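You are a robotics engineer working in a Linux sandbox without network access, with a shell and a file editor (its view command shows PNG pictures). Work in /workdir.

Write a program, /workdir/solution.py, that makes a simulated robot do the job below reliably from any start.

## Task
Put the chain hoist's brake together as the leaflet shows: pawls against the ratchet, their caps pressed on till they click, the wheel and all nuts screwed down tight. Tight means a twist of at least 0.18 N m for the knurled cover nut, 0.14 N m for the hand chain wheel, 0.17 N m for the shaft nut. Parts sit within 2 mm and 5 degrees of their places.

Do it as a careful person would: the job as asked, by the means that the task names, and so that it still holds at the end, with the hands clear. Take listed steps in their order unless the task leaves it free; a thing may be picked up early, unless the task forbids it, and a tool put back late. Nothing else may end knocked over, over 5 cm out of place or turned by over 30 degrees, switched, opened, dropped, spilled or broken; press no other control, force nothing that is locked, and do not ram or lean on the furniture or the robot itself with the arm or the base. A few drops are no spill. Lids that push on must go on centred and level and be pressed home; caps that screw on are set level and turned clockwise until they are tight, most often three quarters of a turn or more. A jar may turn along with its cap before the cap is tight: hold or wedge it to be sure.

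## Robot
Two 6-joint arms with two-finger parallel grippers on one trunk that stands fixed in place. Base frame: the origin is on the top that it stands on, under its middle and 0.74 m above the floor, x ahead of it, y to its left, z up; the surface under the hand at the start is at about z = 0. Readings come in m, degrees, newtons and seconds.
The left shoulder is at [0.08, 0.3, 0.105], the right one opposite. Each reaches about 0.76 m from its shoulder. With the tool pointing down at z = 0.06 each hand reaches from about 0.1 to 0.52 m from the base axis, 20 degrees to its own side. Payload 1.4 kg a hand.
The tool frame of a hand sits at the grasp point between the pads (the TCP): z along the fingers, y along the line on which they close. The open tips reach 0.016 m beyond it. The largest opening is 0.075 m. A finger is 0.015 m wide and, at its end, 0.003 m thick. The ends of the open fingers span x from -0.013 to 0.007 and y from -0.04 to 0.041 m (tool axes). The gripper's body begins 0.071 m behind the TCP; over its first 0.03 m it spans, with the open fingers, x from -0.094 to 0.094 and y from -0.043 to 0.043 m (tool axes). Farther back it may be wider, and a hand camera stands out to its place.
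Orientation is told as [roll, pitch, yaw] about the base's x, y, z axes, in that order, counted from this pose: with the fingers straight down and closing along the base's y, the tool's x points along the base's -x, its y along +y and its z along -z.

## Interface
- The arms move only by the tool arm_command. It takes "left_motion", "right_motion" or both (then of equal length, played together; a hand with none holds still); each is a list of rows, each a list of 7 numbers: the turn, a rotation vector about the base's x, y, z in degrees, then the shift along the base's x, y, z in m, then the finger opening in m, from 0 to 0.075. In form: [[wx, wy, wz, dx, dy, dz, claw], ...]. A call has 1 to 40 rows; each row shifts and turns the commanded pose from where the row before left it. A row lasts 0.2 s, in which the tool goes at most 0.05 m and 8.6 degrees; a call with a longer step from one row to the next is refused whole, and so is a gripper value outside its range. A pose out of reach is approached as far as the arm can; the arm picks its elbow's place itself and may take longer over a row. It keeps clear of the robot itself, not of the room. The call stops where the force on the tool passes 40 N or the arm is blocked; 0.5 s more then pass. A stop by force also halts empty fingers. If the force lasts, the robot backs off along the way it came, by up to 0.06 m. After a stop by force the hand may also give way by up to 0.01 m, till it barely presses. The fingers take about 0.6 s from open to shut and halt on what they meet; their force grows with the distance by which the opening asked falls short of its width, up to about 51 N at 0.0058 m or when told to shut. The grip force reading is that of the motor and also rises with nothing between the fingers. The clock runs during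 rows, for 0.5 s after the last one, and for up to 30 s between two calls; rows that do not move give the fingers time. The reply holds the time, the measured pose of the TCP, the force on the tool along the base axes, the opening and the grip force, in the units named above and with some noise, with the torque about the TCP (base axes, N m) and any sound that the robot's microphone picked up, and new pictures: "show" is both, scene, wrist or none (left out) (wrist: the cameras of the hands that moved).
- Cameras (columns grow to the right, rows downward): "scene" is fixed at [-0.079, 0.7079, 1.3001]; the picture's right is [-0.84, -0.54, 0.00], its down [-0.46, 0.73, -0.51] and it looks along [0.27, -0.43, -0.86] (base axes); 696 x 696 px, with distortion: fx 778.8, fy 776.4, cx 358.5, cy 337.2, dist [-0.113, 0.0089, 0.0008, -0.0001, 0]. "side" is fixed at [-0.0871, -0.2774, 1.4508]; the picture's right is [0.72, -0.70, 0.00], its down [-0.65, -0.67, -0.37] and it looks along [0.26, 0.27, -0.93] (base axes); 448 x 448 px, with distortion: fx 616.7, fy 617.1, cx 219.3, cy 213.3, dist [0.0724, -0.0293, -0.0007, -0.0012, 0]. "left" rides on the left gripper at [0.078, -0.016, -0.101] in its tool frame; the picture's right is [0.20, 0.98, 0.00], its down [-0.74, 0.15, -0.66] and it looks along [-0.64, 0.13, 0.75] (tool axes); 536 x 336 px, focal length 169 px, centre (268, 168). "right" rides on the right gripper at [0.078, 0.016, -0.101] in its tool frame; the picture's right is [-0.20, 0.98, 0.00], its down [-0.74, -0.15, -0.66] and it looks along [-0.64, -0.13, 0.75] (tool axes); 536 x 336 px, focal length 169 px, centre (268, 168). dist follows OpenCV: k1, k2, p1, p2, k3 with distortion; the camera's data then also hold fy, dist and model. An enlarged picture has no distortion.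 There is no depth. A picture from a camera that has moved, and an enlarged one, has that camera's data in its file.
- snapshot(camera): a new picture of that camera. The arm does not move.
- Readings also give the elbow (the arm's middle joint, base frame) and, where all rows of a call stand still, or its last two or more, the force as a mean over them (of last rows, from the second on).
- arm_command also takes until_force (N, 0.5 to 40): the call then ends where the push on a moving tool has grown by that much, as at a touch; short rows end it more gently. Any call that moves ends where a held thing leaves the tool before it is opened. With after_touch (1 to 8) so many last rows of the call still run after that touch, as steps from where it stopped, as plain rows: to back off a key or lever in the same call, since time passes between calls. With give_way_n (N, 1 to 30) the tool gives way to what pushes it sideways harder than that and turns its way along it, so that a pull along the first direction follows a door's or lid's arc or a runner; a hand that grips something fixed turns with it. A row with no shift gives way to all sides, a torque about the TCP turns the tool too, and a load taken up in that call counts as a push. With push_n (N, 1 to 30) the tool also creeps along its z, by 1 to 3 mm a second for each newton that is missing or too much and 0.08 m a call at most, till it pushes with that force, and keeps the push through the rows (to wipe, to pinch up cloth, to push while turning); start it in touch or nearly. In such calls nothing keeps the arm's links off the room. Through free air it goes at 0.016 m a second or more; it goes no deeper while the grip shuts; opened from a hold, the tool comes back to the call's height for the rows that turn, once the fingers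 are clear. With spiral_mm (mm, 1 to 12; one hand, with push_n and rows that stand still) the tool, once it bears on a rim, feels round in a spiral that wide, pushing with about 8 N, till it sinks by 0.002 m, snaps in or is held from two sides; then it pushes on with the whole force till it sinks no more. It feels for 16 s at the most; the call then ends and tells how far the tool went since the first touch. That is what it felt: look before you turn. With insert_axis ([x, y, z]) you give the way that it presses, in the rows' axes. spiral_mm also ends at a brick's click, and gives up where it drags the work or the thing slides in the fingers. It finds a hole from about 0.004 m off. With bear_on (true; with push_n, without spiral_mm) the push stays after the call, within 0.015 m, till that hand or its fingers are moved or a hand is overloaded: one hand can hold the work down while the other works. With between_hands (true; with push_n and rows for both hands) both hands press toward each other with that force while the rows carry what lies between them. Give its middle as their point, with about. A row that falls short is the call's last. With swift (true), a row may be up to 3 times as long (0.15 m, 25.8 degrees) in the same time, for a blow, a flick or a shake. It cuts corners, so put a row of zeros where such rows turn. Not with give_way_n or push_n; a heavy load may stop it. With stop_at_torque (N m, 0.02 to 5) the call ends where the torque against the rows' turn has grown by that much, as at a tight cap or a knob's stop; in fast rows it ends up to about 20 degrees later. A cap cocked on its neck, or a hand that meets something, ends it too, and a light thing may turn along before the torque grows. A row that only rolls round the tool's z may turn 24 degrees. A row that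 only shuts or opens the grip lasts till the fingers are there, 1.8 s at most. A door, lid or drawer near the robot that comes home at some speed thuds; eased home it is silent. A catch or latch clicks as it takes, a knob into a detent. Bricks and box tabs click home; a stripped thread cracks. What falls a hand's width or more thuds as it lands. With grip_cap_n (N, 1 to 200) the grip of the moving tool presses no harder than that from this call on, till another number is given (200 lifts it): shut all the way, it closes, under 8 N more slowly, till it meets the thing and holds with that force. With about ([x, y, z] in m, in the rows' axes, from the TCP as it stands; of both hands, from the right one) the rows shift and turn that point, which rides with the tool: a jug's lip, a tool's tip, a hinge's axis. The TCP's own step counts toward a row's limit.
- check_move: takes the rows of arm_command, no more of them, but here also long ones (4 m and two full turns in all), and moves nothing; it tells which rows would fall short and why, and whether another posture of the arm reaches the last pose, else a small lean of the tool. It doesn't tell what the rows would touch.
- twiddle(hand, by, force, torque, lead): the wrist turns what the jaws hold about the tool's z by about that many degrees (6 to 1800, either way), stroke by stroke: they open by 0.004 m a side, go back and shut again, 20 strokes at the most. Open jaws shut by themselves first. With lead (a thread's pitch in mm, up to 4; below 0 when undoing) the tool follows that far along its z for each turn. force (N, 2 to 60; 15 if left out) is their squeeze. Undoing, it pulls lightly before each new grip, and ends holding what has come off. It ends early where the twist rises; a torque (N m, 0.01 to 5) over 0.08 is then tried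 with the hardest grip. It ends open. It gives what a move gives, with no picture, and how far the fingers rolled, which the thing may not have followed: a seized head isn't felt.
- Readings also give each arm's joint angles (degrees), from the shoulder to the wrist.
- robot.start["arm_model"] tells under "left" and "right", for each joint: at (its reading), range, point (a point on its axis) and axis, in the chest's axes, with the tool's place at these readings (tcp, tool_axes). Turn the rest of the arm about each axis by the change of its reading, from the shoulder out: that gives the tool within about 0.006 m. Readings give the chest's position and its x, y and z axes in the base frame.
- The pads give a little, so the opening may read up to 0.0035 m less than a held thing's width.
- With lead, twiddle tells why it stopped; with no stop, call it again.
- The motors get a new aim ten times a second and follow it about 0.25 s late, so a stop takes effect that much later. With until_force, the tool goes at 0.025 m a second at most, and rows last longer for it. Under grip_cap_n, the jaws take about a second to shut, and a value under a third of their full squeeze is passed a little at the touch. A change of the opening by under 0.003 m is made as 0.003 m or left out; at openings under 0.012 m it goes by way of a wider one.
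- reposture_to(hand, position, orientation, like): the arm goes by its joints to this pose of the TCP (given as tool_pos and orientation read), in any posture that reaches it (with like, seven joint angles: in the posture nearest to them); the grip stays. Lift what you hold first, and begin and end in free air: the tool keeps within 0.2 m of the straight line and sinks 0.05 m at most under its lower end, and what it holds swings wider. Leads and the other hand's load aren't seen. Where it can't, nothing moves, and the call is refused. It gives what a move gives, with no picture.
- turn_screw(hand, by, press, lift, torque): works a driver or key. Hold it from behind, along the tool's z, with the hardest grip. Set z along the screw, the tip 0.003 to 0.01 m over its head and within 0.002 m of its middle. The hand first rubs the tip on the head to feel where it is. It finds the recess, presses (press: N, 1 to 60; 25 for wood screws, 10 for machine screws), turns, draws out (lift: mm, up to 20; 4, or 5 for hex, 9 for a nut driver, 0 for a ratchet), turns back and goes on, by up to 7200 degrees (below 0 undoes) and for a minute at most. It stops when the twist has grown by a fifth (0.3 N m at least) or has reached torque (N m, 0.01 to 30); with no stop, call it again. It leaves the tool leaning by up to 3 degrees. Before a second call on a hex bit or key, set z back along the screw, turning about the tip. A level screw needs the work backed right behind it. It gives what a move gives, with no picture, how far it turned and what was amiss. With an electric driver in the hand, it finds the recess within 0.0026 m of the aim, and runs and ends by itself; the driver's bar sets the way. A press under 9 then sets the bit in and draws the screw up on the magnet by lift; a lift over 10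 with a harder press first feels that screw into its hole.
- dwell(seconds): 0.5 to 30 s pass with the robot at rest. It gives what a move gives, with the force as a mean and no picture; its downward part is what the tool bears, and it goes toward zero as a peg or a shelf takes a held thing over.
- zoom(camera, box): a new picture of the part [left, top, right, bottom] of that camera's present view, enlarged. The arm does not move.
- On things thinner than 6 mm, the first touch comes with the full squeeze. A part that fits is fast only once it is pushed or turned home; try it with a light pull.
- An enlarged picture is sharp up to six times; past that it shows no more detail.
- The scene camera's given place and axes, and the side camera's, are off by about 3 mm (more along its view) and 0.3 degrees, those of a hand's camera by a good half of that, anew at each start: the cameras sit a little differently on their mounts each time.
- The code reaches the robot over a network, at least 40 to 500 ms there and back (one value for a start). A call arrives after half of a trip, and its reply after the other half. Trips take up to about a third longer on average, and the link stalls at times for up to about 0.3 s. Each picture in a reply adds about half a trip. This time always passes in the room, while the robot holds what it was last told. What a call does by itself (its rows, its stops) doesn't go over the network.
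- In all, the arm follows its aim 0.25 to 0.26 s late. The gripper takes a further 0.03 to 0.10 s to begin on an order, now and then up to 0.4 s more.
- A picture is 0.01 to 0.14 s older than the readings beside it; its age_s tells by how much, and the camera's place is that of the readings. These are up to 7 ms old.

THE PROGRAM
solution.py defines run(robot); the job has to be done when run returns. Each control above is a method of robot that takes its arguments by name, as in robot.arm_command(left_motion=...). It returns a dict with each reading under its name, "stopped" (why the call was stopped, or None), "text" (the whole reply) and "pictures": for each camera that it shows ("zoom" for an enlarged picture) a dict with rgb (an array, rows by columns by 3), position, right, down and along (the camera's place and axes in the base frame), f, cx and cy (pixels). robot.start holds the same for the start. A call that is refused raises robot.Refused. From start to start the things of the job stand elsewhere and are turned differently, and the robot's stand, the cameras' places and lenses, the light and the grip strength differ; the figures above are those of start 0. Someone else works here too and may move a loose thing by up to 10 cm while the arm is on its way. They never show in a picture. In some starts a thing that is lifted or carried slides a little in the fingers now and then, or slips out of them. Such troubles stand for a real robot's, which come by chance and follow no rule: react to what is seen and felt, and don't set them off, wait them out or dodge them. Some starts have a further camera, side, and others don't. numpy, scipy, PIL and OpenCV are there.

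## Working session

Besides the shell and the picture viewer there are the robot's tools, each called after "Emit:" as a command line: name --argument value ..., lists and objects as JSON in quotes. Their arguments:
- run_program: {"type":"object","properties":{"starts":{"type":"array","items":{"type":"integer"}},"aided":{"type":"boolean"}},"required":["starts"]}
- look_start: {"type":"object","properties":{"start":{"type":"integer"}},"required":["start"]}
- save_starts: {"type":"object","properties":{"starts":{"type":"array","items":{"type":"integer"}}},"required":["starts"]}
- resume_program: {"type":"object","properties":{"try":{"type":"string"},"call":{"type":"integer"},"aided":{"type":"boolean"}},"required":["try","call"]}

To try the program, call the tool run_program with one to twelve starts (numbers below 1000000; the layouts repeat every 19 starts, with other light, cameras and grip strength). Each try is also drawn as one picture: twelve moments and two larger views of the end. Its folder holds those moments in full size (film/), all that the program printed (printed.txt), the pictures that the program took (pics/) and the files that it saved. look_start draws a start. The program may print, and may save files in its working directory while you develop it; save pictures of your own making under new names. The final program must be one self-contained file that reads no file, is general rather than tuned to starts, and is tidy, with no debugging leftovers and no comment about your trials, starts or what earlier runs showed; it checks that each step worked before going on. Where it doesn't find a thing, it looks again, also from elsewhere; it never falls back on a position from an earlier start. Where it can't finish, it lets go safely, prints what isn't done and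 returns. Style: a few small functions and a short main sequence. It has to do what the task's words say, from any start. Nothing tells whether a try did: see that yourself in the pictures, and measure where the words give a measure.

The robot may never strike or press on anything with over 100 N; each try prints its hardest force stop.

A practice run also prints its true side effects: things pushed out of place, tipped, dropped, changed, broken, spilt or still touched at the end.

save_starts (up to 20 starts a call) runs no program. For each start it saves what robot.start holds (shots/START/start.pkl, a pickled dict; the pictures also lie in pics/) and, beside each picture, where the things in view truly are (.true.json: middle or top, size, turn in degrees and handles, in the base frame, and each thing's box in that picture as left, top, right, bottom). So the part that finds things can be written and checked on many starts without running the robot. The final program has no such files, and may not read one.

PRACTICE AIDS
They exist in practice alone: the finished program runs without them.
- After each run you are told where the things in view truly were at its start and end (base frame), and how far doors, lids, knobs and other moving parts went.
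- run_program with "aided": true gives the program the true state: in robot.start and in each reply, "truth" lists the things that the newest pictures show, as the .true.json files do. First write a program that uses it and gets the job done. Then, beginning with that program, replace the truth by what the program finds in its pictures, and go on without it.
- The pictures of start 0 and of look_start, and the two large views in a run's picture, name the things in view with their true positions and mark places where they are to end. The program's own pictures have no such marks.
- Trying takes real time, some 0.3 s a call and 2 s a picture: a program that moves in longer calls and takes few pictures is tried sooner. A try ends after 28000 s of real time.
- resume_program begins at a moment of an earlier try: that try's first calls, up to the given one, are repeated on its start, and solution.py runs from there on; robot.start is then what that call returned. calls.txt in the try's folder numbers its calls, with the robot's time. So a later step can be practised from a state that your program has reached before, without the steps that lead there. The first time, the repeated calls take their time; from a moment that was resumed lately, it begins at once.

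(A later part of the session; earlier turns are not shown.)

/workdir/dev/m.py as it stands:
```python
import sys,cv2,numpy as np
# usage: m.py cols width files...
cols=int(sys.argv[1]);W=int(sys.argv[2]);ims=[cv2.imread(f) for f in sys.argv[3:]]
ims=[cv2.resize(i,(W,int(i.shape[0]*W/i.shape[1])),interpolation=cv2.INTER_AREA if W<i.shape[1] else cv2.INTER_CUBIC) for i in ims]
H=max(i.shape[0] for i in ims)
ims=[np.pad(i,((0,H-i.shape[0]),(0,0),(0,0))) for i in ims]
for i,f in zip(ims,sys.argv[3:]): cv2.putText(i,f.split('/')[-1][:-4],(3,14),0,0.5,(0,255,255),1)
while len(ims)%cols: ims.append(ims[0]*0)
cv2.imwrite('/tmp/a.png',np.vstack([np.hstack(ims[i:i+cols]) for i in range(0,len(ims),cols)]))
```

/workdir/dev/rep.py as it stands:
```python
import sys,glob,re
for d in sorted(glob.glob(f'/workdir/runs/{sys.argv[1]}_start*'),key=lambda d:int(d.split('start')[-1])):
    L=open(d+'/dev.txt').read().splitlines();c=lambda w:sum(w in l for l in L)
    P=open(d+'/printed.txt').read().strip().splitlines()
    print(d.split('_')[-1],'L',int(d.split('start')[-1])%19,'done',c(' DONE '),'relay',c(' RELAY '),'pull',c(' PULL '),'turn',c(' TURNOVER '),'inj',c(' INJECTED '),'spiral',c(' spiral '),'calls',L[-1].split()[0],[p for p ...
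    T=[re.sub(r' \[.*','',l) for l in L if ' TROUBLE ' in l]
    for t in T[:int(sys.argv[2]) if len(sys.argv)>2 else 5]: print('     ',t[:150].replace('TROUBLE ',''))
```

```bash
cd /workdir; cat src/h_skills.py src/i_main.py
```

```text
# ---------------------------------------------------------------- handling

def shut(carry):
    carry.arm.jaws(0)
    if not carry.held:
        raise Trouble(f"the {carry.part.kind.name} is not between the fingers")


def grip(bench, carry, on_pin=False):
    """Closes the hand on a part that lies about or sits on its pin."""
    def locate(doubt):
        if on_pin:
            bench.gauge(arm, screens=part.screens(1))
        else:
            bench.sight(arm, part, doubt)

    arm, part, kind = carry.arm, carry.part, carry.part.kind
    bench.carry = carry
    bench.bad_grips.append((arm, part.pose @ carry.grasp))
    bench.travel(arm, arm.highest(part.pose @ carry.grasp, 50), kind.width + 30)
    locate(7)
    above = shift(z=np.ptp(kind.bounds(part.pose)[:, 2]) - kind.tips + 4)
    arm.move(arm.highest(above @ part.pose @ carry.grasp, 8), opening=kind.width + 2 * MARGIN)
    arm.settle(above @ part.pose @ carry.grasp, 2)
    locate(1.5)
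    arm.settle(above @ part.pose @ carry.grasp, 1.2)
    arm.move(part.pose @ carry.grasp, pace=4)
    shut(carry)
    carry.grasp = inv(part.pose) @ arm.tool
    carry.grasp = carry.grasp @ shift(y=inv(carry.grasp)[1, 3])
    trace("grip", arm)


def take(bench, carry):
    grip(bench, carry)
    carry.arm.move(carry.arm.highest(carry.arm.aim(), 30), pace=12)
    bench.check_grasp(carry)
    bench.bad_grips.clear()


def release(carry):
    """Takes the strain off the arm, so that it does not spring, and opens the hand a little."""
    arm = carry.arm
    if carry.held:
        arm.move(carry.tool(max(carry.height, -0.5), carry.yaw), pace=4)
    if arm.opening == 0:
        carry.part.pose = levelled(carry.pose)
    arm.jaws(max(arm.width, carry.part.kind.width + MARGIN))


def let_go(carry):
    release(carry)
    carry.arm.move(carry.arm.highest(carry.arm.tool, 40), pace=15)


def creep(carry, floor, free=np.inf):
    """Goes down with a light push till the part bears or is at the floor. Above free, it is kept centred."""
    arm, height = carry.arm, carry.height
    while carry.held:
        wanted = max(height - (10 if height > free + 10 else 3.5), floor - 2)
        if height > free:
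            arm.trim(0.4)
            arm.move(carry.tool(wanted), pace=4)
        else:
            arm.move(shift(z=wanted - (inv(carry.goal) @ arm.aim() @ inv(carry.grasp))[2, 3]) @ arm.aim(), pace=1.8)
        trace(f"creep {(inv(carry.goal) @ carry.pose)[:3, 3]} {arm.reply[arm.side + '_contact_force']}")
        if carry.height > height - 1 or wanted <= floor - 2:
            return carry.height
        height = carry.height
    raise Trouble(f"the {carry.part.kind.name} came out of the hand")


def put_down(bench, carry):
    """Sets a held part on the table."""
    bench.travel(carry.arm, carry.arm.highest(carry.tool(0), 25))
    creep(carry, -8, 6)
    let_go(carry)
    carry.part.pose[2, 3], carry.part.astray = 0, False
    bench.carry = None


def pull(bench, carry):
    """Pulls a part over the table with the fingertips."""
    arm, part, way = carry.arm, carry.part, shift(*(carry.goal - carry.part.pose)[:2, 3])
    bench.carry = carry
    bench.travel(arm, arm.highest(part.pose @ carry.grasp, 50), OPEN)
    bench.sight(arm, part, 7)
    arm.jaws(part.kind.width / 2)
    arm.settle(shift(z=part.kind.height) @ part.pose @ carry.grasp, 2)
    arm.move(part.pose @ carry.grasp, pace=6)
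    arm.move(way @ arm.aim(), pace=8)
    arm.move(arm.highest(shift(*-0.1 * way[:2, 3]) @ arm.aim(), 40), pace=10)
    part.pose = way @ part.pose
    trace("pulled", arm)
    find_again(bench, part)


def turn_over(bench, carry):
    """Lets a part that has fallen over go more upright than it lay."""
    take(bench, carry)
    bench.travel(carry.arm, carry.arm.highest(carry.tool(0), 25))
    carry.arm.settle(carry.tool(0), 1.5)
    let_go(carry)
    find_again(bench, carry.part)


def fetch(bench, step):
    """Brings a part for a step to above its seat, by way of the table where one grip will not do."""
    def best(planner, *details, limit=np.inf):
        ways = [way for part in bench.all_of(step.kind) for way in planner(bench.arms, part, bench.solids(part), *details)]
        return bench.first_allowed(sorted((way for way in ways if way.cost < limit), key=lambda way: way.cost))

    for _ in range(6):
        if carry := best(carries, step.goal(bench), step.rise, step.sweeps, limit=9):
            trace(f"FETCH {step.kind.name} {carry.arm.side} {carry.cost:.1f} tilt {180 - lean_of(carry.grasp):.0f} sweep {carry.sweep}")
            take(bench, carry)
            bench.travel(carry.arm, carry.arm.highest(carry.tool(step.clear), 11))
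            return carry
        if carry := best(relays, step.goal(bench), step.rise, step.sweeps):
            trace(f"RELAY {step.kind.name} {carry.arm.side} {carry.cost:.1f} {carry.goal[:2, 3]}")
            take(bench, carry)
            put_down(bench, carry)
        elif carry := best(turnovers):
            trace(f"TURNOVER {step.kind.name} {carry.arm.side} {carry.cost:.1f} {lean_of(carry.part.pose):.0f} to {lean_of(carry.goal):.0f} {carry.goal[:3, 3]}")
            turn_over(bench, carry)
        elif carry := best(pulls):
            trace(f"PULL {step.kind.name} {carry.arm.side} {carry.cost:.1f} {carry.goal[:2, 3]}")
            pull(bench, carry)
        else:
            break
    bench.bad_grips.clear()
    raise Trouble(f"there is no way to grip the {step.kind.name}")


def grip_on_pin(bench, step, part):
    """Takes hold again of a part that is on its pin."""
    for _ in range(2):
        ways = carries(bench.arms, part, bench.solids(part), step.goal(bench), step.rise, step.sweeps)
        if carry := bench.first_allowed(way for way in ways if step.swing or abs(yaw_of(inv(way.goal) @ part.pose)) < 30):
            trace(f"REGRIP {step.kind.name} {carry.arm.side} {carry.cost:.1f} tilt {180 - lean_of(carry.grasp):.0f}")
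            grip(bench, carry, on_pin=True)
            bench.check_grasp(carry)
            return carry
        bench.bad_grips.clear()
    raise Trouble(f"there is no way to grip the {step.kind.name} on its pin")


def regrip(carry, height, yaw):
    """Opens the hand and closes it again at another height and turn."""
    arm = carry.arm
    arm.jaws(carry.part.kind.width + 14)
    arm.follow(carry.tool(height, np.linspace(carry.yaw, yaw, 13)[1:]))
    if norm(difference(arm.aim(), arm.tool)[3:]) > 1.5:
        arm.trim(0.8)
        arm.move(carry.tool(height, yaw))
    shut(carry)


def align(bench, carry, height, bias):
    """Centres the held part over its seat by pictures. Its distance from the camera is the least sure, and is
    taken as greater by the bias."""
    arm = carry.arm
    bench.check_grasp(carry)
    for hand in bench.arms:
        hand.heard = ""
    ray = apply(inv(carry.pose), arm.camera()[:3, 3])[:2]
    carry.grasp = shift(*bias * ray / norm(ray)) @ carry.grasp
    for _ in range(4):
        arm.settle(carry.tool(height), 1)
        before = carry.pose
        bench.gauge(arm, screens=Part(carry.part.kind, levelled(before)).screens(1))
        if norm(difference(before, carry.pose)[3:]) < 0.6:
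            break
    trace(f"aligned {untwist(inv(carry.goal) @ carry.pose)}", arm)


def let_slide(bench, carry, step):
    """Loosens the grip on a part that binds on its pin, so that it finds its own way down, and takes it again."""
    height = carry.height
    release(carry)
    for guess in (step.rest, height):
        offset = bench.find_on_pin(carry.arm, carry, guess, [2, 2, 12, .5, .5, 3])
        if offset is not None:
            regrip(carry, offset[2, 3], yaw_of(offset))
            return
    raise Trouble(f"the {step.kind.name} binds on its pin")


def lower(bench, carry, step, bias=0):
    """Lowers a part over its pin as far as it slides. Where it bears on a rim, the hand feels round for the hole."""
    arm = carry.arm
    for width in (3.5, 4.5, 3, 6):
        if carry.height > step.clear:
            align(bench, carry, step.clear + 3, bias)
        for _ in range(4):
            if creep(carry, step.rest, step.free) < step.rest + 2:
                return
            if carry.height < step.guided:
                let_slide(bench, carry, step)
            else:
                arm.bear_down(8, spiral_mm=width)
            trace(f"spiral {untwist(inv(carry.goal) @ carry.pose)}", arm)
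            if carry.height < step.rest + 2:
                return
            if not arm.reply["stopped"]:
                break
        withdraw(carry, step)
    raise Trouble(f"the {step.kind.name} does not go over its pin")


def withdraw(carry, step):
    """Lifts the part off its pin."""
    arm = carry.arm
    arm.move(carry.tool(carry.height + 1, carry.yaw), pace=4)
    arm.move(arm.highest(arm.aim(), step.clear + 10 - carry.height), pace=8)
    arm.command = arm.reading


# ---------------------------------------------------------------- the ways of fitting a part

def slide_on(bench, carry, step):
    lower(bench, carry, step)
    let_go(carry)


def engage_pawl(bench, carry, step):
    """Puts a pawl on clear of the teeth and swings it against them."""
    lower(bench, carry, step)
    arm = carry.arm
    arm.move(carry.tool(-0.5, carry.yaw), pace=4)
    bench.measure_grasp(carry)
    for _ in range(3):
        if abs(step.swing - carry.yaw) > 0.4:
            arm.move(arm.aim() @ inv(carry.grasp) @ turn("z", step.swing - carry.yaw) @ carry.grasp, swing=2)
    trace(f"swung {untwist(inv(carry.goal) @ carry.pose)}")
    let_go(carry)


def press_cap(bench, carry, step):
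    """Sets a cap on its stud and presses it ever harder till it clicks."""
    lower(bench, carry, step)
    for force in (12, 20, 30, 30):
        if carry.held and not bench.clicked:
            carry.arm.bear_down(force, 1.6)
            trace(f"pressed {force} {untwist(inv(carry.goal) @ carry.pose)} {carry.arm.heard}", carry.arm)
    let_go(carry)
    if not bench.clicked:
        raise Trouble("the pawl cap does not click")


def stroke(carry, height, pitch, start, torque, swing):
    """Turns the part clockwise along its thread, and tells whether it ran free."""
    yaws = np.linspace(start, -carry.sweep, 13)[1:]
    free = carry.arm.follow(carry.tool(height + pitch * (yaws - start) / 360, yaws), stop_at_torque=torque, swing=swing)
    trace(f"stroke {free} {untwist(inv(carry.goal) @ carry.pose)} {carry.arm.reply[carry.arm.side + '_torque']}", carry.arm)
    return free


def is_caught(carry):
    """Tries with a light pull whether the part is on its thread."""
    arm, before, start = carry.arm, carry.height, carry.arm.tool
    arm.move(shift(z=7) @ start, pace=2)
    trace(f"pulled {before:.1f} {carry.height - before:.1f} {arm.reply[arm.side + '_contact_force']}", arm)
    caught = carry.height < before + 3.2 and carry.held
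    if caught:
        arm.move(start)
    return caught


def start_thread(bench, carry, step):
    """Sets a part on its thread and turns it till it has caught."""
    if carry.height < step.rest + 2 and is_caught(carry):
        return
    for bias in (0, 0, 1, -1, 2, -2):
        if carry.height < step.clear + 5:
            withdraw(carry, step)
        carry.arm.follow(carry.tool(carry.height, np.linspace(carry.yaw, 0, 9)))
        lower(bench, carry, step, bias)
        stroke(carry, min(carry.height, step.rest) - 1.5, step.pitch, carry.yaw, 0.3, 5)
        if is_caught(carry):
            return
    withdraw(carry, step)
    raise Trouble(f"the {step.kind.name} does not catch on its thread")


def screw_on(bench, carry, step):
    """Screws a part down, stroke by stroke, till it has twice withstood more than the twist that is asked for."""
    height = min(carry.height, step.rest - step.pitch * carry.sweep / 360)
    start_thread(bench, carry, step)
    free = True
    for _ in range(50):
        start = min(0, (carry.yaw - 10) % 60 - 50)
        regrip(carry, height, start)
        stopped, free = not free, stroke(carry, height, step.pitch, start, *((0.25, 6) if free else (0.35, 1.5)))
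        if stopped and not free and carry.yaw > start - 15:
            let_go(carry)
            return
        height = max(0, height + step.pitch * (carry.yaw - start) / 360)
    raise Trouble(f"the {step.kind.name} does not get tight")


# ---------------------------------------------------------------- the job

@dataclass(eq=False)
class Step:
    """A part's seat on the plate, and heights above that seat: of its pin's tip, of where it comes to rest before
    it is pressed or screwed, down to which it hangs free round the pin, and from which it slides on by itself.
    A pawl is put on short by its swing."""
    kind: Kind
    skill: callable
    seat: np.ndarray
    clear: float
    rest: float = 0
    free: float = np.inf
    guided: float = 0
    pitch: float = 0
    swing: float = 0

    @property
    def rise(self):
        return self.clear + 11

    @property
    def sweeps(self):
        return (120, 90) if self.pitch else (0,)

    def goal(self, bench):
        return bench.hoist @ shift(z=PLATE) @ self.seat


BRAKE = [Step(HUB, slide_on, shift(), 72),
         Step(DISC, slide_on, shift(z=6), 66, free=15),
         Step(BUSH, slide_on, shift(z=9), 63, free=12),
         Step(RATCHET, slide_on, shift(z=9), 63, free=10),
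         Step(DISC, slide_on, shift(z=15), 57, free=6)]
PAWLS = [Step(PAWL, engage_pawl, turn("z", side) @ shift(STUD, 0, 8) @ turn("z", 86), 15.5, swing=5.5)
         for side in (0, 180)]
CAPS = [Step(CAP, press_cap, shift(side * STUD, 0, 16), 7.5, rest=2) for side in (1, -1)]
DRIVE = [Step(WHEEL, screw_on, shift(z=19), 53, rest=12, guided=45, pitch=4),
         Step(WASHER, slide_on, shift(z=59), 13),
         Step(SHAFT_NUT, screw_on, shift(z=63), 9, rest=8.5, pitch=1.4),
         Step(GUARD, slide_on, shift(z=62) @ turn("z", 90), 11),
         *(Step(COVER_NUT, screw_on, shift(0, side * POST, 79), 8, rest=8, pitch=1.3) for side in (1, -1))]
STEPS = BRAKE + PAWLS + CAPS + DRIVE


def sits_right(bench, arm, carry, step):
    offset = bench.find_on_pin(arm, carry, 0, [5, 5, 5, .5, .5, .7] if step.swing else [1, 1, 8, .5, .5, 2])
    return offset is not None and offset[2, 3] < 1.9 and (not step.swing or abs(yaw_of(offset) - step.swing + 0.3) < 2.5)


def check_seat(bench, carry, step, arm=None):
    """Makes sure that a part that has been let go sits in its place, if need be by a look from elsewhere."""
    part = carry.part
    if not (arm and sits_right(bench, arm, carry, step) or sits_right(bench, bench.approach(part, carry.goal), carry, step)):
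        raise Trouble(f"the {step.kind.name} does not sit right")
    part.pose = turned_like(carry.goal, part.pose)
    part.fitted, bench.carry = True, None
    trace("DONE", None, None, bench, step)


def set_aside(bench, carry):
    """Puts a held part on the nearest free place on the table."""
    arm, kind, solids = carry.arm, carry.part.kind, bench.solids(carry.part)
    spots = free_spots(kind, solids, 400)
    costs = awkwardness(arm, shift(z=3) @ spots @ carry.grasp, 30, kind.width + MARGIN, solids)
    carry.goal = spots[np.argmin(costs + norm(spots[:, :3, 3] - carry.pose[:3, 3], axis=1) / 100)]
    put_down(bench, carry)


def empty_hand(bench, step):
    """Leaves a held part on its pin if it is on it, else on the table."""
    carry = bench.carry
    on_pin = norm(carry.pose[:2, 3] - step.goal(bench)[:2, 3]) < 12 and carry.height < step.clear - 1
    if carry.held and not on_pin:
        set_aside(bench, carry)
    else:
        let_go(carry)


def recover(bench, step):
    """Finds the part again after a mishap, and gives it if it is on its pin."""
    if bench.carry:
        empty_hand(bench, step)
    carry = bench.carry
    if carry is None:
        return None
    if carry.goal[2, 3] > 0 and norm(carry.part.pose[:2, 3] - carry.goal[:2, 3]) < 45:
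        for height, doubt in ((step.rest, 2), (step.clear / 2, step.clear / 3)):
            arm = bench.approach(carry.part, carry.goal @ shift(z=height))
            if bench.find_on_pin(arm, carry, height, [4, 4, 20, 1.5, 1.5, doubt]) is not None:
                return carry.part
    find_again(bench, carry.part)
    return None


def do(bench, step):
    """Fits one part, and tries again after a mishap."""
    for _ in range(8):
        try:
            on_pin = recover(bench, step)
            if not bench.all_of(step.kind):
                bench.parts.append(Part(step.kind, bench.hoist))
                find_again(bench, bench.parts[-1])
            carry = grip_on_pin(bench, step, on_pin) if on_pin else fetch(bench, step)
            step.skill(bench, carry, step)
            check_seat(bench, carry, step, carry.arm)
            return carry
        except Trouble as trouble:
            trace(f"TROUBLE {trouble}", None, None, bench, step)
            print(f"Mishap: {trouble}.")
    raise Trouble(f"the {step.kind.name} could not be fitted")


def check_again(bench, carry, step):
    """Puts a fitted part right if later work has moved it."""
    carry.part.fitted, bench.carry = False, carry
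    try:
        check_seat(bench, carry, step)
    except Trouble as trouble:
        trace(f"TROUBLE {trouble}", None, None, bench, step)
        do(bench, step)


def clear_hands(bench, step):
    try:
        if bench.carry:
            empty_hand(bench, step)
        bench.make_way()
    except (Trouble, bench.robot.Refused) as trouble:
        print(f"The hands are not clear: {trouble}.")


def run(robot):
    bench, done, step = Bench(robot), {}, STEPS[0]
    try:
        survey(bench)
        for step in STEPS:
            done[step] = do(bench, step)
            if step is CAPS[-1]:
                for step in PAWLS:
                    check_again(bench, done[step], step)
    except (Trouble, robot.Refused) as trouble:
        left = [other.kind.name for other in STEPS if other is step or other not in done]
        print(f"Stopped: {trouble}. Not done: {', '.join(left)}.")
    clear_hands(bench, step)
```

```bash
cd /workdir; cat dev/build.py dev/inject.py dev/ev.sh dev/driver.py; cat dev/dbg.py; python3 dev/rep.py 039 12 | cut -c1-170 | head -90
```

```text
import glob
open('/workdir/dev/core.py','w').write(''.join(open(f).read() for f in sorted(glob.glob('/workdir/src/[a-z]_*.py'))).rstrip()+'\n')
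"""dev only: makes parts slip at a random way after the grip"""
import numpy as np, dbg
class Slippery:
    def __init__(s,robot,chance,seed=0,only=None,ways=(15,260)):
        s.r=robot;s.start=robot.start;s.Refused=robot.Refused;s.chance=chance;s.rg=np.random.default_rng(seed);s.left=None;s.w=0;s.ways=ways;s.armed=False
    def __getattr__(s,n): return getattr(s.r,n)
    def arm(s):
        s.left=s.rg.uniform(*s.ways) if s.rg.random()<s.chance else None
    def arm_command(s,**k):
        side='left' if 'left_motion' in k else 'right';key=side+'_motion';m=np.array(k[key],float)
        if m[-1,6]>0: s.left=None
        if s.left is not None and len(k)==1:
            d=np.cumsum(np.linalg.norm(m[:,3:6],axis=1))*1000
            if d[-1]>s.left:
                i=int(np.argmax(d>s.left));m=m[:i+2];m[i:,6]=min(.075,s.w+0.005);s.left=None
                s.r.arm_command(**{key:m.tolist()});r=dict(s.r.arm_command(**{key:[[0]*7]}));r['stopped']='the held thing left the tool (injected)'
                dbg.log('INJECTED',r[side+'_tool_pos']);return r
            s.left-=d[-1]
        r=s.r.arm_command(**k);s.w=r[side+'_width'];return r
def install(robot,chance,seed=0,**k):
    import core
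    spy=dbg.begin(robot);sl=Slippery(spy,chance,seed,**k);t=core.trace
    def trace(what,*a):
        if what.startswith(('FETCH','RELAY')): sl.armed=True
        if what=='grip' and sl.armed: sl.armed=False;sl.arm()
        t(what,*a)
    core.trace=trace
    return sl
#!/bin/bash
# ev.sh run start from to
awk -v a=$3 -v b=$4 '$1>=a && $1<=b' /workdir/runs/$1_start$2/dev.txt | grep -v " gauge \| exact \| creep " | awk '!($3=="found" && $4<0.25)' | sed -E 's/ +/ /g; s/\[ /[/g; s/^([0-9]+) [0-9.]+ /\1 /; s/was stopped on its way: the held thing left the tool//; s/(found|sight|held|inspect)( left| right)? ([0-9.]+) \[[^]]*\]/\1\2 \3/' | cut -c1-${5:-150}
import sys; sys.path.insert(0,'/workdir/dev')
import dbg, core
def run(robot):
    core.run(dbg.begin(robot))
import pickle,time,os,sys
from core import *
import core
np.set_printoptions(precision=2,suppress=True,linewidth=170)
HOISTS={**{k:(360,50,0) for k in (0,5,6,11,12,15,16,17)},**{k:(360,150,0) for k in (1,2,9)},3:(310,100,0),**{k:(360,-150,0) for k in (4,7,14)},8:(360,-100,0),13:(310,0,0),18:(360,200,-45),10:(355,140,-45)}
def layout(): return int(os.getcwd().split('start')[-1].split('_')[0])%19
def hoist_pose(k): x,y,a=HOISTS[k];return shift(x,y)@turn('z',a)
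def tp(p,yaw,tilt): return shift(*p)@turn('z',yaw)@turn('y',-tilt)@DOWN
def draw(view,model,pose,k=1,col=(0,255,0),im=None):
    if im is None: im=cv2.resize((255*(view.rgb/255)**0.7).astype(np.uint8),None,fx=k,fy=k,interpolation=cv2.INTER_CUBIC)
    P,t=outline(model,pose,view);uv=view.pixels(apply(pose,P))
    for u,v in (uv[view.shows(uv)]+0.5)*k-0.5: cv2.circle(im,(int(u*8),int(v*8)),6,col,-1,cv2.LINE_AA,3)
    return im
def sheet(ims,cols,f='/tmp/a.png'):
    H=max(i.shape[0] for i in ims);W=max(i.shape[1] for i in ims)
    ims=[np.pad(i,((0,H-i.shape[0]),(0,W-i.shape[1]),(0,0))) for i in ims]
    while len(ims)%cols: ims.append(ims[0]*0)
    cv2.imwrite(f,np.vstack([np.hstack(ims[i:i+cols]) for i in range(0,len(ims),cols)])[...,::-1])
def jgo(arm,T,**k):
    q=arm.motors_for(T);assert leeway(q)>0,q
    n=int(np.abs(q-arm.motors).max()/4)+2
    return arm.run(np.linspace(arm.motors,q,n)[1:],**k)
def slim(v):
    return dict(rgb=v.rgb,f=v.lens[0,0],fy=v.lens[1,1],cx=v.lens[0,2],cy=v.lens[1,2]),v.pose,v.screens
KINDS={k.name:k for k in (HOIST,REST,LEAFLET,HUB,DISC,BUSH,RATCHET,PAWL,CAP,WHEEL,WASHER,SHAFT_NUT,GUARD,COVER_NUT)}
def truth_pose(t):
    T=shift(*(np.array(t['centre'][:2])*1000),t['foot_top_z'][0]*1000)@turn('z',t['yaw'])
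    return T@shift(-7.5,-8.2) if t['name']=='pawl' else T
def start_truth(s):
    import glob,json
    T={}
    for f in glob.glob(f'/workdir/shots/{s}/pics/*.true.json'):
        for t in json.load(open(f))['things']: T[t['name'],tuple(t['centre'])]=t
    return list(T.values())
class Rb:
    def __init__(s,k): s.start=pickle.load(open(f'/workdir/shots/{k}/start.pkl','rb'))
STD=('chest','time_s')+tuple(f'{a}_{b}' for a in ('left','right') for b in ('tool_pos','orientation','contact_force','torque','width','finger_force','joint','elbow','mean'))+('left joints allow','right joints allow')
def start_no(): return int(os.getcwd().split('start')[-1].split('_')[0])
class Spy:
    """counts calls, logs"""
    def __init__(s,robot,n=0): s.r=robot;s.start=robot.start;s.Refused=robot.Refused;s.n=n;s.truth=robot.start.get('truth');s.t=0
    def __getattr__(s,name):
        if name.startswith('__'): raise AttributeError(name)
        def f(**k):
            r=getattr(s.r,name)(**k);s.n+=1;s.t=r.get('time_s',s.t)
            if r.get('truth') and name!='arm_command': s.truth=r['truth']
            if name=='arm_command':
                side='left' if 'left_motion' in k else 'right';m=np.array(k[side+'_motion'])
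                extra=[l for l in r['text'].split('\n') if not l.startswith(STD)]
                print(s.n,s.t,side[0],len(m),(m[:,:6].sum(0)*[1,1,1,1e3,1e3,1e3]).round(1).tolist(),round(m[-1,6]*1e3,1),{a:b for a,b in k.items() if 'motion' not in a},'->',(np.array(r[side+'_tool_pos'])*1e3).round(1).tolist(),'F',r[side+'_contact_force'],'M',r[side+'_torque'],'w',round(r[side+'_width']*1e3,1),r[side+'_finger_force'],' '.join(extra)[:200],file=CALLS,flush=True)
            return r
        return f
LOG=CALLS=None;SPY=None
def begin(robot,n=0):
    global LOG,CALLS,SPY
    LOG=open('dev.txt','w');CALLS=open('moves.txt','w');os.makedirs('tr',exist_ok=True);SPY=Spy(robot,n);core.trace=trace_;return SPY
def log(*a): print(SPY.n,SPY.t,*a,file=LOG,flush=True);print('#',*a,file=CALLS,flush=True)
def trace_(what,arm=None,view=None,model=None,found=None,guess=None,*more):
    if view is None and model is not None:
        b=model
        if what=='SURVEYED':
            log(what,'hoist',b.hoist[:2,3],round(yaw_of(b.hoist),1));T=[t for t in SPY.start.get('truth') or []]
            for p in b.parts:
                c=[(norm(truth_pose(t)[:2,3]-p.pose[:2,3]),t) for t in T if t['name']==p.kind.name]
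                log('   ',p.kind.name,p.pose[:3,3],round(yaw_of(p.pose)),*([] if not c else ['err',p.pose[:2,3]-truth_pose(min(c,key=lambda x:x[0])[1])[:2,3]]))
        elif SPY.start.get('truth'):
            b.robot.snapshot(camera='scene');n=found.kind.name
            log(what,n,[(t['centre'],t['yaw'],t['tilt'],t['foot_top_z']) for t in SPY.truth if t['name']==n] if what!='DONE' else tru(b,n)+(tru(b,'pawl') if n=='pawl cap' else []))
        else: log(what,found.kind.name)
        if what.startswith('TROUBLE'):
            if b.carry: cv2.imwrite(f'tr/{SPY.n:04d}_TROUBLE_w.jpg',b.carry.arm.look(b.carry.pose[:3,3],70).rgb[...,::-1])
            p=SPY.start['pictures']['scene'];z=enlarge(b.robot,'scene',View(p),b.carry.pose[:3,3] if b.carry else b.hoist[:3,3],200,p['dist'])
            cv2.imwrite(f'tr/{SPY.n:04d}_TROUBLE_s.jpg',z['rgb'][...,::-1])
        else: save(b,what if what=='SURVEYED' else str([i for i,s in enumerate(core.STEPS) if s is found][0]))
        return
    if view is None: return log(what,*([] if arm is None else [arm.side,'w',round(arm.width,1),arm.reply['stopped'] and arm.reply['stopped'][:70]]))
    log(what,arm.side if arm else '',round(found.score,2),untwist(inv(guess)@found.pose),found.pose[:3,3],*[round(m,2) if isinstance(m,float) else m for m in more])
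    cv2.imwrite(f'tr/{SPY.n:04d}_{what}.jpg',draw(view,model,found.pose)[...,::-1])
    if what!='exact': pickle.dump((what,slim(view),model,found,guess,arm and arm.motors,arm and arm.side,arm and arm.tool),open(f'tr/{SPY.n:04d}_{what}.pkl','wb'))
def peek(bench,name,point=None,radius=95,cams=('scene','side')):
    for c in cams:
        p=bench.pics[c];z=enlarge(bench.robot,c,View(p),bench.hoist[:3,3]+[0,0,120] if point is None else point,radius,p['dist'])
        cv2.imwrite(f'tr/{SPY.n:04d}_{name}_{c}.jpg',(255*(z['rgb'][...,::-1]/255)**0.7).astype(np.uint8))
    for t in SPY.truth or []:
        if norm(np.array(t['centre'][:2])*1e3-bench.hoist[:2,3])<100: log('  truth',t['name'],t['centre'],t['yaw'],t['tilt'],t['foot_top_z'])
def save(bench,name):
    r=bench.robot;bench.robot=None
    for a in bench.arms: a.robot=None
    pickle.dump((bench,SPY.n),open(f'ck_{name}.pkl','wb'));print('CHECKPOINT',name,SPY.n,file=CALLS)
    bench.robot=r
    for a in bench.arms: a.robot=r
def load(robot,f):
    bench,n=pickle.load(open(f,'rb'));r=begin(robot,n);bench.robot=r
    for a in bench.arms: a.robot=r
    for p in bench.parts: p.kind=KINDS[p.kind.name]
    return bench
def aided_bench(robot):
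    b=Bench(begin(robot));b.pics=robot.start['pictures'];b.hoist=hoist_pose(layout());TT=robot.start['truth']
    b.parts=[Part(KINDS[t['name']],truth_pose(t)) for t in TT if t['name'] in KINDS]
    b.fixtures=[x.placed(b.hoist) for x in HOIST+HOIST_STAND+HOIST_ROOM]+[x.placed(truth_pose(t)) for t in TT if 'rest' in t['name'] for x in REST]
    for a in b.arms: log('fingers',a.find_fingers())
    return b

def tiles(b,cam='scene',n=3):
    p=b.pics[cam];H,W=p['rgb'].shape[:2];out=[]
    for i in range(n):
        for j in range(n):
            x0,y0=j*W*0.7/(n-1),i*H*0.7/(n-1)
            out.append(b.robot.zoom(camera=cam,box=[int(x0),int(y0),int(x0+0.3*W),int(y0+0.3*H)])['pictures']['zoom'])
    return out
def by_truth(b,part):
    for a in b.arms[:1]: b.robot.snapshot(camera='scene')
    others=[p for p in b.parts if p.kind is part.kind and p is not part]
    c=[t for t in SPY.truth if t['name']==part.kind.name and all(norm(truth_pose(t)[:2,3]-p.pose[:2,3])>10 or abs(truth_pose(t)[2,3]-p.pose[2,3])>5 for p in others)]
    log('by_truth',c)
    if c: part.pose=truth_pose(c[0])
def tru(b,name):
    return [(t['centre'],t['yaw'],t['tilt'],t['foot_top_z']) for t in SPY.truth or [] if t['name']==name and norm(np.array(t['centre'][:2])*1e3-b.hoist[:2,3])<100]
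start1 L 1 done 2 relay 0 pull 0 turn 2 inj 3 spiral 1 calls 354 ['Stopped: the bronze bush could not be fitted. Not done: bronze bush, ratchet ring, friction disc, pawl,
      160 193.2 the left arm was stopped on its way: the held thing left the tool (injected) bronze bush
      188 227.4 the left arm was stopped on its way: the held thing left the tool (injected) bronze bush
      213 260.9 the bronze bush is not well in the hand bronze bush
      241 298.1 the left arm was stopped on its way: the held thing left the tool (injected) bronze bush
      268 321.1 the bronze bush is not between the fingers bronze bush
      302 360.6 the bronze bush is not between the fingers bronze bush
      330 401.3 the bronze bush is not where it was bronze bush
      354 439.3 the bronze bush is not where it was bronze bush
start8 L 8 done 6 relay 0 pull 0 turn 0 inj 8 spiral 2 calls 701 ['Stopped: the pawl could not be fitted. Not done: pawl, pawl cap, pawl cap, hand chain wheel, check wash
      96 115.3 the left arm was stopped on its way: the held thing left the tool (injected) brake hub
      126 161.7 the right arm was stopped on its way: the held thing left the tool (injected) brake hub
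      214 297.7 the left arm was stopped on its way: the held thing left the tool (injected) friction disc
      256 343.0 the left arm was stopped on its way: the held thing left the tool (injected) friction disc
      281 375.7 the left arm cannot reach there friction disc
      285 382.1 the left arm is kept from its way friction disc
      289 392.6 the left arm cannot reach there friction disc
      319 446.3 the right arm was stopped on its way: the held thing left the tool (injected) friction disc
      348 494.4 the right arm was stopped on its way: the held thing left the tool (injected) friction disc
      424 595.0 the right arm was stopped on its way: the held thing left the tool (injected) bronze bush
      527 738.2 the left arm is kept from its way ratchet ring
      559 784.5 the friction disc is not where it was friction disc
start10 L 10 done 5 relay 1 pull 0 turn 0 inj 8 spiral 0 calls 616 ['Stopped: the pawl could not be fitted. Not done: pawl, pawl, pawl cap, pawl cap, hand chain wheel, ch
      108 141.1 the left arm was stopped on its way: the held thing left the tool (injected) friction disc
      134 173.5 the left arm was stopped on its way: the held thing left the tool (injected) friction disc
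      164 213.2 the left arm was stopped on its way: the held thing left the tool (injected) friction disc
      237 295.2 the left arm was stopped on its way: the held thing left the tool (injected) bronze bush
      308 374.5 the left arm was stopped on its way: the held thing left the tool (injected) ratchet ring
      443 529.5 the pawl is not between the fingers pawl
      473 581.8 the left arm was stopped on its way: the held thing left the tool (injected) pawl
      502 646.9 the left arm was stopped on its way: the held thing left the tool (injected) pawl
      527 670.0 the pawl is not between the fingers pawl
      550 690.4 the pawl is not between the fingers pawl
      585 760.6 the left arm was stopped on its way: the held thing left the tool (injected) pawl
      605 798.4 the pawl is not where it was pawl
start13 L 13 done 2 relay 0 pull 0 turn 3 inj 1 spiral 1 calls 259 ['Stopped: the bronze bush could not be fitted. Not done: bronze bush, ratchet ring, friction disc, paw
      85 117.9 the friction disc is not well in the hand friction disc
      155 189.3 the left arm was stopped on its way: the held thing left the tool (injected) bronze bush
      169 207.7 the bronze bush is not where it was bronze bush
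      183 224.6 the bronze bush is not where it was bronze bush
      194 236.2 there is no way to grip the bronze bush bronze bush
      199 250.5 the bronze bush is not where it was bronze bush
      219 275.5 the bronze bush is not where it was bronze bush
      245 313.1 the bronze bush is not between the fingers bronze bush
      259 332.0 the bronze bush is not where it was bronze bush
```

```bash
cd /workdir; dev/ev.sh 039 8 255 330 190; echo; dev/ev.sh 039 8 500 701 190
```

```text
255 INJECTED [0.3546, 0.2701, 0.0693]
256 TROUBLE the left arm  (injected) friction disc [([0.336, 0.316, 0.023], -68.0, 0, [0.021, 0.024]), ([0.351, 0.167, 0.024], -71.0, 24, [0.007, 0.04])]
263 found 0.82 [343.62 156.42 35.69] friction disc scene 0.82
265 inspect left 0.55 [347.83 167.66 24.65] 21.75
266 inspect left 0.65 [351.72 169.15 17.43] 11.04
267 FETCH friction disc left 3.5 tilt 30 sweep 0
269 sight left 0.55 [352.88 166.73 17.58]
273 sight left 0.52 [353.02 165.97 17.78]
277 grip left w 49.9 None
279 held left 0.76 [349.35 168.77 47.95]
281 TROUBLE the left arm cannot reach there friction disc [([0.336, 0.315, 0.023], -68.0, 0, [0.021, 0.024]), ([0.361, -0.085, 0.153], -112.0, 30, [0.134, 0.173])]
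285 TROUBLE the left arm is kept from its way friction disc [([0.336, 0.315, 0.023], -68.0, 0, [0.021, 0.024]), ([0.298, 0.363, 0.056], -146.0, 20, [0.043, 0.07])]
289 TROUBLE the left arm cannot reach there friction disc [([0.336, 0.315, 0.023], -68.0, 0, [0.021, 0.024]), ([0.232, 0.392, 0.019], 108.0, 23, [0.003, 0.034])]
304 FETCH friction disc right 1.8 tilt 25 sweep 0
306 sight right 0.89 [209.11 -39.02 1.57]
310 sight right 0.9 [208.83 -39.55 0.54]
314 grip right w 49.3 None
316 held right 0.81 [209.27 -36.79 28.34]
318 INJECTED [0.2581, -0.0539, 0.1153]
319 TROUBLE the right arm  (injected) friction disc [([0.336, 0.315, 0.023], -68.0, 0, [0.021, 0.024]), ([0.233, -0.036, 0.002], 126.0, 0, [0.0, 0.003])]
326 found 0.86 [232.82 -34.53 1.15] friction disc scene 0.86
328 inspect left 0.9 [232.49 -36.48 1.71] 0.41
329 inspect left 0.91 [232.49 -36.47 1.79] 0.44

511 aligned [0.05 0.27 0.16 0.14 0.5 65.36] left w 56.6 None
523 spiral [5.21 -4.29 -0.97 -1.15 -1.94 -2.44] left w 56.3 None
527 TROUBLE the left arm is kept from its way ratchet ring [([0.359, -0.099, 0.097], -125.0, 0, [0.094, 0.1])]
535 sight right 0.65 [359.29 -97.43 94.76]
535 SEAT 0.65 [0.14 0.14 25.07 -0.27 -1.55 0.76]
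536 REGRIP ratchet ring right 1.8 tilt 25
546 grip right w 56.0 None
547 held right 0.65 [361.22 -98.3 94.1 ]
553 sight right 0.67 [360.42 -97.74 94.87]
553 SEAT 0.67 [0.07 0.03 -5.63 -0.68 -0.19 0.87]
554 DONE ratchet ring [([0.361, -0.099, 0.097], -136.0, 0, [0.094, 0.1])]
556 FETCH friction disc left 3.8 tilt 30 sweep 0
558 sight left 0.25 [360.97 190.92 22.76]
559 TROUBLE the friction disc is not where it was friction disc [([0.336, 0.315, 0.023], -68.0, 0, [0.021, 0.024]), ([0.361, -0.099, 0.093], 85.0, 0, [0.091, 0.094])]
572 found 0.74 [337.08 316.91 20.1 ] friction disc side 0.74
574 inspect left 0.8 [331.59 318.95 20.7 ] 0.3
575 inspect left 0.8 [331.63 318.96 20.71] 0.18
576 FETCH friction disc left 3.4 tilt 30 sweep 0
578 sight left 0.84 [331.69 318.01 20.49]
584 sight left 0.84 [331.55 317.81 20.33]
590 grip left w 49.0 None
592 held left 0.82 [332.78 317.93 48.79]
594 held left 0.79 [363.65 -99.09 170.11]
601 aligned [0.14 -0.09 0.02 0.14 -0.12 58.81] left w 49.0 None
615 sight left 0.87 [360.56 -98.35 100.22]
615 SEAT 0.87 [-0.01 -0.11 -2.13 0.03 0.11 0.22]
616 DONE friction disc [([0.36, -0.1, 0.102], -95.0, 0, [0.1, 0.103]), ([0.361, -0.099, 0.093], 85.0, 0, [0.091, 0.094])]
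618 FETCH pawl right 4.5 tilt 25 sweep 0
620 sight right 0.8 [273.12 -261.09 0.67]
624 sight right 0.8 [273.09 -260.64 0.82]
630 grip right w 15.4 None
632 held right 0.86 [271.16 -260.7 27.64]
634 held right 0.86 [411.15 -101.73 118.77]
644 aligned [-0.02 -0.03 0.05 0.49 -0.28 18.14] right w 15.4 None
653 held right 0.76 [407.44 -98.24 91.74]
654 swung [-0.84 0.32 5.42 0.34 -0.07 1.23]
659 sight right 0.75 [407.65 -98.28 93.34]
659 SEAT 0.75 [-4.35 5.1 5.78 0.13 -0.15 0.34]
660 DONE pawl [([0.398, -0.093, 0.097], 92.0, 7, [0.09, 0.103])]
661 FETCH pawl right 3.8 tilt 25 sweep 0
663 sight right 0.78 [209.07 -286.53 1.58]
667 sight right 0.81 [209.82 -286.6 1.64]
671 grip right w 15.4 None
673 held right 0.79 [209.13 -285.72 27.11]
675 INJECTED [0.2588, -0.1982, 0.0986]
676 TROUBLE the right arm  (injected) pawl [([0.398, -0.093, 0.097], 92.0, 7, [0.09, 0.103]), ([0.233, -0.26, 0.004], -117.0, 0, [0.0, 0.008])]
683 found 0.46 [345. -170.66 70.77] pawl scene 0.46
684 found 0.56 [346.92 -114.61 87.31] pawl scene 0.56
685 found 0.57 [328.15 -154.78 98.38] pawl scene 0.57
687 inspect right 0.7 [328.21 -150.59 71.62] 130.64
688 inspect right 0.65 [326.25 -155.78 77.39] 130.56
689 TROUBLE there is no way to grip the pawl pawl [([0.398, -0.093, 0.097], 92.0, 7, [0.09, 0.103]), ([0.233, -0.26, 0.004], -117.0, 0, [0.0, 0.008])]
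691 TROUBLE there is no way to grip the pawl pawl [([0.398, -0.093, 0.097], 92.0, 7, [0.09, 0.103]), ([0.233, -0.26, 0.004], -117.0, 0, [0.0, 0.008])]
693 TROUBLE there is no way to grip the pawl pawl [([0.398, -0.093, 0.097], 92.0, 7, [0.09, 0.103]), ([0.233, -0.26, 0.004], -117.0, 0, [0.0, 0.008])]
695 TROUBLE there is no way to grip the pawl pawl [([0.398, -0.093, 0.097], 92.0, 7, [0.09, 0.103]), ([0.233, -0.26, 0.004], -117.0, 0, [0.0, 0.008])]
697 TROUBLE there is no way to grip the pawl pawl [([0.398, -0.093, 0.097], 92.0, 7, [0.09, 0.103]), ([0.233, -0.26, 0.004], -117.0, 0, [0.0, 0.008])]
699 TROUBLE there is no way to grip the pawl pawl [([0.398, -0.093, 0.097], 92.0, 7, [0.09, 0.103]), ([0.233, -0.26, 0.004], -117.0, 0, [0.0, 0.008])]
701 TROUBLE there is no way to grip the pawl pawl [([0.398, -0.093, 0.097], 92.0, 7, [0.09, 0.103]), ([0.233, -0.26, 0.004], -117.0, 0, [0.0, 0.008])]
```

```bash
cd /workdir; dev/ev.sh 039 10 400 616 190
```

```text
400 grip left w 48.8 None
402 held left 0.85 [243.15 411.73 27.25]
404 held left 0.83 [362.98 134.38 168.41]
413 aligned [-0.16 -0.06 0.16 -0.01 0.77 60.19] left w 48.8 None
428 sight left 0.88 [361.38 134.52 100.14]
428 SEAT 0.88 [0.2 0.03 -1.01 0.23 -0.03 0.14]
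429 DONE friction disc [([0.361, 0.134, 0.093], -170.0, 0, [0.091, 0.094]), ([0.361, 0.134, 0.102], -20.0, 180, [0.1, 0.103])]
430 FETCH pawl left 5.1 tilt 15 sweep 0
432 sight left 0.54 [243.47 17.59 1.29]
438 sight left 0.57 [243.54 17.6 0.69]
443 TROUBLE the pawl is not between the fingers pawl [([0.182, 0.178, 0.004], -102.0, 0, [0.0, 0.008]), ([0.238, 0.004, 0.004], -145.0, 0, [0.0, 0.008])]
450 found 0.84 [236.84 16.97 -0.94] pawl scene 0.84
452 inspect left 0.79 [235.71 12.32 0.77] 0.49
453 inspect left 0.84 [235.73 12.08 0.78] 0.67
454 FETCH pawl left 6.8 tilt 10 sweep 0
456 sight left 0.8 [175.51 185.39 0.24]
460 sight left 0.8 [175.64 185.46 0.39]
468 grip left w 15.2 None
470 held left 0.77 [174.9 186.43 28.29]
472 INJECTED [0.2708, 0.1253, 0.1813]
473 TROUBLE the left arm  (injected) pawl [([0.282, 0.037, 0.004], 138.0, 180, [0.0, 0.008]), ([0.234, 0.003, 0.004], -141.0, 0, [0.0, 0.008])]
480 found 0.84 [237.88 18.39 1.57] pawl scene 0.84
482 inspect right 0.84 [231.89 16.13 2.36] 0.42
483 inspect right 0.85 [232.06 16.4 2.67] 0.18
485 FETCH pawl left 8.9 tilt 10 sweep 0
487 sight left 0.76 [235.23 12.52 0.49]
491 sight left 0.79 [235.03 12.44 0.5 ]
497 grip left w 15.8 None
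499 held left 0.72 [233.99 12. 27.17]
501 INJECTED [0.3895, 0.0741, 0.1516]
502 TROUBLE the left arm  (injected) pawl [([0.282, 0.037, 0.004], 138.0, 180, [0.0, 0.008]), ([0.388, -0.006, 0.004], 138.0, 0, [0.0, 0.008])]
509 sight left 0.49 [391.92 102.03 93.26]
509 SEAT 0.49 [0.49 0.51 54.33 -1.81 2.39 0.26]
510 REGRIP pawl left 3.5 tilt 20
527 TROUBLE the pawl is not between the fingers pawl [([0.282, 0.037, 0.004], 138.0, 180, [0.0, 0.008]), ([0.388, -0.006, 0.004], 138.0, 0, [0.0, 0.008])]
534 sight left 0.43 [394.28 100.44 93.45]
534 SEAT 0.43 [0.45 -1.61 57.07 -1.08 -0.36 0.45]
535 REGRIP pawl left 4.2 tilt 30
550 TROUBLE the pawl is not between the fingers pawl [([0.282, 0.037, 0.004], 138.0, 180, [0.0, 0.008]), ([0.388, -0.006, 0.004], 138.0, 0, [0.0, 0.008])]
557 sight left 0.36 [395.51 103.56 93.29]
557 SEAT 0.36 [3.44 0.91 57.52 1.9 1.19 0.29]
560 sight left 0.28 [393.34 101.13 90.91]
560 SEAT 0.28 [0.16 5.04 100.85 -1.33 0.77 -2.09]
563 found 0.74 [401.07 -1.33 -0.92] pawl scene 0.74
565 inspect right 0.81 [398.46 -2.25 -0.1 ] 1.28
566 inspect right 0.83 [397.86 -2.65 0.13] 1.21
568 FETCH pawl left 4.0 tilt 30 sweep 0
570 sight left 0.77 [399.03 -5.31 0.33]
576 sight left 0.8 [399.25 -5.64 1. ]
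580 grip left w 15.4 None
582 held left 0.75 [398.68 -5.36 26.08]
584 INJECTED [0.3831, 0.0751, 0.1811]
585 TROUBLE the left arm  (injected) pawl [([0.282, 0.037, 0.004], 138.0, 180, [0.0, 0.008]), ([0.403, 0.037, 0.004], 113.0, 180, [0.0, 0.008])]
592 sight left 0.36 [396.15 102.19 93.06]
592 SEAT 0.36 [0.28 1.66 55.19 1.49 -0.27 0.06]
595 sight left 0.34 [394.45 103.42 88.07]
595 SEAT 0.34 [-0.84 0.15 82.63 1. 1.78 -4.93]
598 found 0.53 [419.48 72.72 76.51] pawl scene 0.53
600 inspect left 0.57 [419.71 67.67 78.15] 142.14
601 inspect left 0.48 [416.94 66.09 72.38] 139.23
602 FETCH pawl left 7.3 tilt 10 sweep 0
604 sight left 0.18 [256.27 0.5 3.12]
605 TROUBLE the pawl is not where it was pawl [([0.282, 0.037, 0.004], 138.0, 180, [0.0, 0.008]), ([0.403, 0.037, 0.004], 113.0, 180, [0.0, 0.008])]
612 found 0.6 [320.62 -75.95 8.04] pawl scene 0.6
614 inspect left 0.38 [316.51 -78.03 -7.04] 8.15
615 inspect left 0.48 [318.19 -78.09 1.21] 14.11
616 TROUBLE there is no way to grip the pawl pawl [([0.282, 0.037, 0.004], 138.0, 180, [0.0, 0.008]), ([0.403, 0.037, 0.004], 113.0, 180, [0.0, 0.008])]
```

```bash
cd /workdir; ls runs/039_start8/tr | awk '$1>="0676" && $1<"0690"' | grep jpg; ls runs/039_start8/pics | tail -22 | grep -v json; python3 dev/m.py 4 330 runs/039_start8/tr/068[0-8]_*.jpg runs/039_start8/tr/067[7-8]_*.jpg
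```

```text
0676_TROUBLE_w.jpg
0678_TROUBLE_s.jpg
0683_found.jpg
0684_found.jpg
0685_found.jpg
0687_inspect.jpg
0688_inspect.jpg
735_zoom.png
736_scene.png
737_zoom.png
738_scene.png
739_zoom.png
740_scene.png
741_zoom.png
742_scene.png
743_zoom.png
744_scene.png
745_zoom.png
```

View /tmp/a.png

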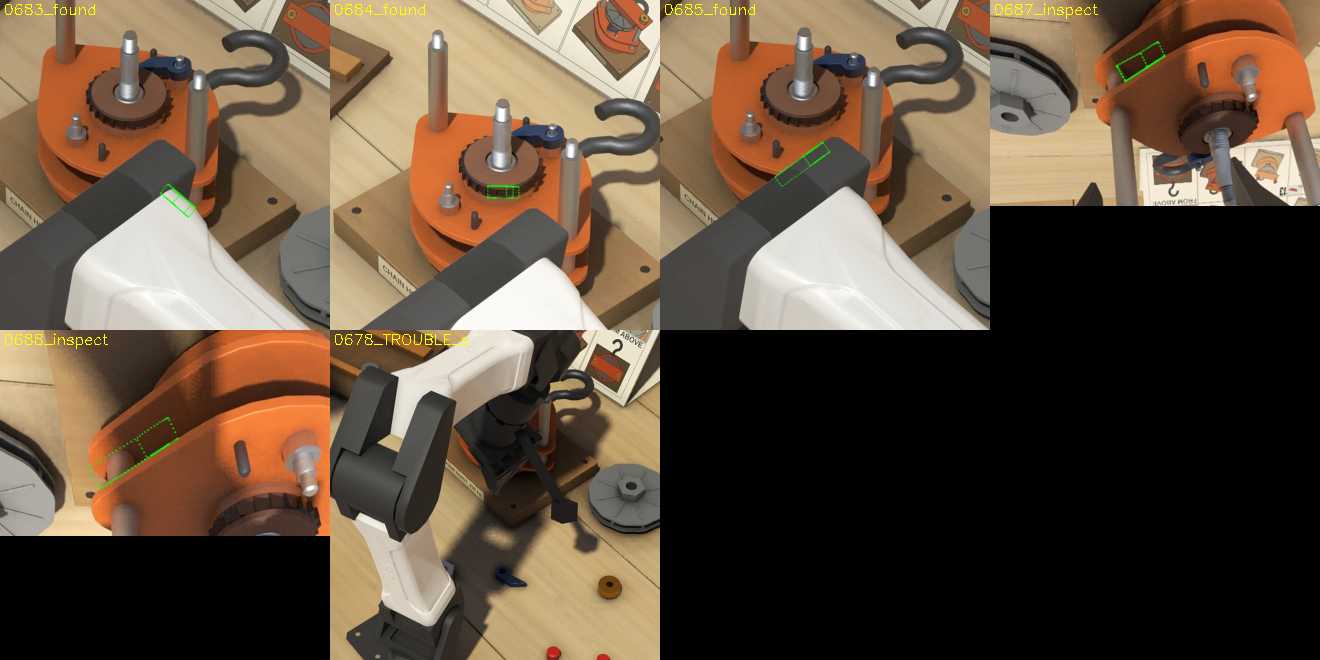

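```bash
cd /workdir; ls runs | tr '\n' ' ' | cut -c1-1500; ls runs/037_start1/pics | head -5; du -sh runs; df -h /workdir | tail -1; cat dev/t21.py | head -30
```

```text
002_start0 003_start17 004_start0 004_start1 005_start1 006_start1 007_start2 008_start1 009_start0 009_start16 009_start5 010_start0 010_start5 011_start0 011_start17 011_start6 012_start0 013_start0 014_start0 015_start0 016_start0 017_start0 018_start0 019_start0 020_start0 021_start0 022_start0 023_start0 024_start0 024_start20 025_start0 026_start0 027_start0 028_start1 028_start4 029_start0 029_start10 029_start11 029_start13 029_start16 029_start18 029_start2 029_start3 029_start5 029_start7 030_start16 031_start0 031_start1 031_start10 031_start13 031_start14 031_start16 031_start18 031_start2 031_start3 031_start5 031_start7 031_start8 032_start0 032_start1 032_start2 032_start3 033_start13 033_start19 033_start2 033_start21 034_start13 034_start2 035_start14 036_start0 036_start1 036_start18 036_start2 036_start3 036_start7 037_start1 037_start11 037_start2 037_start4 037_start5 037_start9 038_start0 038_start1 038_start10 038_start13 038_start4 038_start8 039_start1 039_start10 039_start13 039_start8 
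000_left.json
000_left.png
000_right.json
000_right.png
000_scene.json
14G	runs
/dev/vda        252G   16G   67G  19% /
import sys;sys.path.insert(0,'/workdir/dev')
from dbg import *
import glob
def ck(run,s,k):
    b,n=pickle.load(open(f'/workdir/runs/{run:03d}_start{s}/ck_{k}.pkl','rb'))
    for p in b.parts: p.kind=KINDS[p.kind.name]
    return b
if __name__=='__main__':
  for s,k in ((1,4),(18,5),(7,10),(2,11)):
    b=ck(31,s,k);st=STEPS[k+1];goal,rise,sweep=st.goal(b),st.clear+11,SWEEP if st.pitch else 0
    print('==',s,st.kind.name)
    for p in b.all_of(st.kind):
        w=carries(b.arms,p,goal,rise,b.solids(p),sweep);print(p.pose[:2,3],len(w),[(c.arm.side,round(c.cost,1)) for c in w[:3]])
        kind=p.kind;grasps=grasp_pose(kind,kind.yaws[None,:],TILTS[:,None])
        for a in b.arms:
            c=awkwardness(a,p.pose@grasps,30,min(OPEN,kind.width+12),b.solids(p));print('  pick',a.side,np.isfinite(c).sum(),c.min().round(1))
            goals=goal@turn('z',np.arange(0,360,kind.period or 10));c=awkwardness(a,goals[:,None,None]@(grasps if kind.period else grasps[:,:1]),rise,kind.width+(3 if sweep else 1)*MARGIN,b.solids(p))
            c=np.max([np.roll(c,k,0) for k in range(sweep//10+1)],0);print('  place',a.side,np.isfinite(c).sum(),c.min().round(1))
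        w=relays(b.arms,p,goal,rise,b.solids(p),sweep);print('  relays',len(w),[(c.arm.side,round(c.cost,1)) for c in w[:3]])
```

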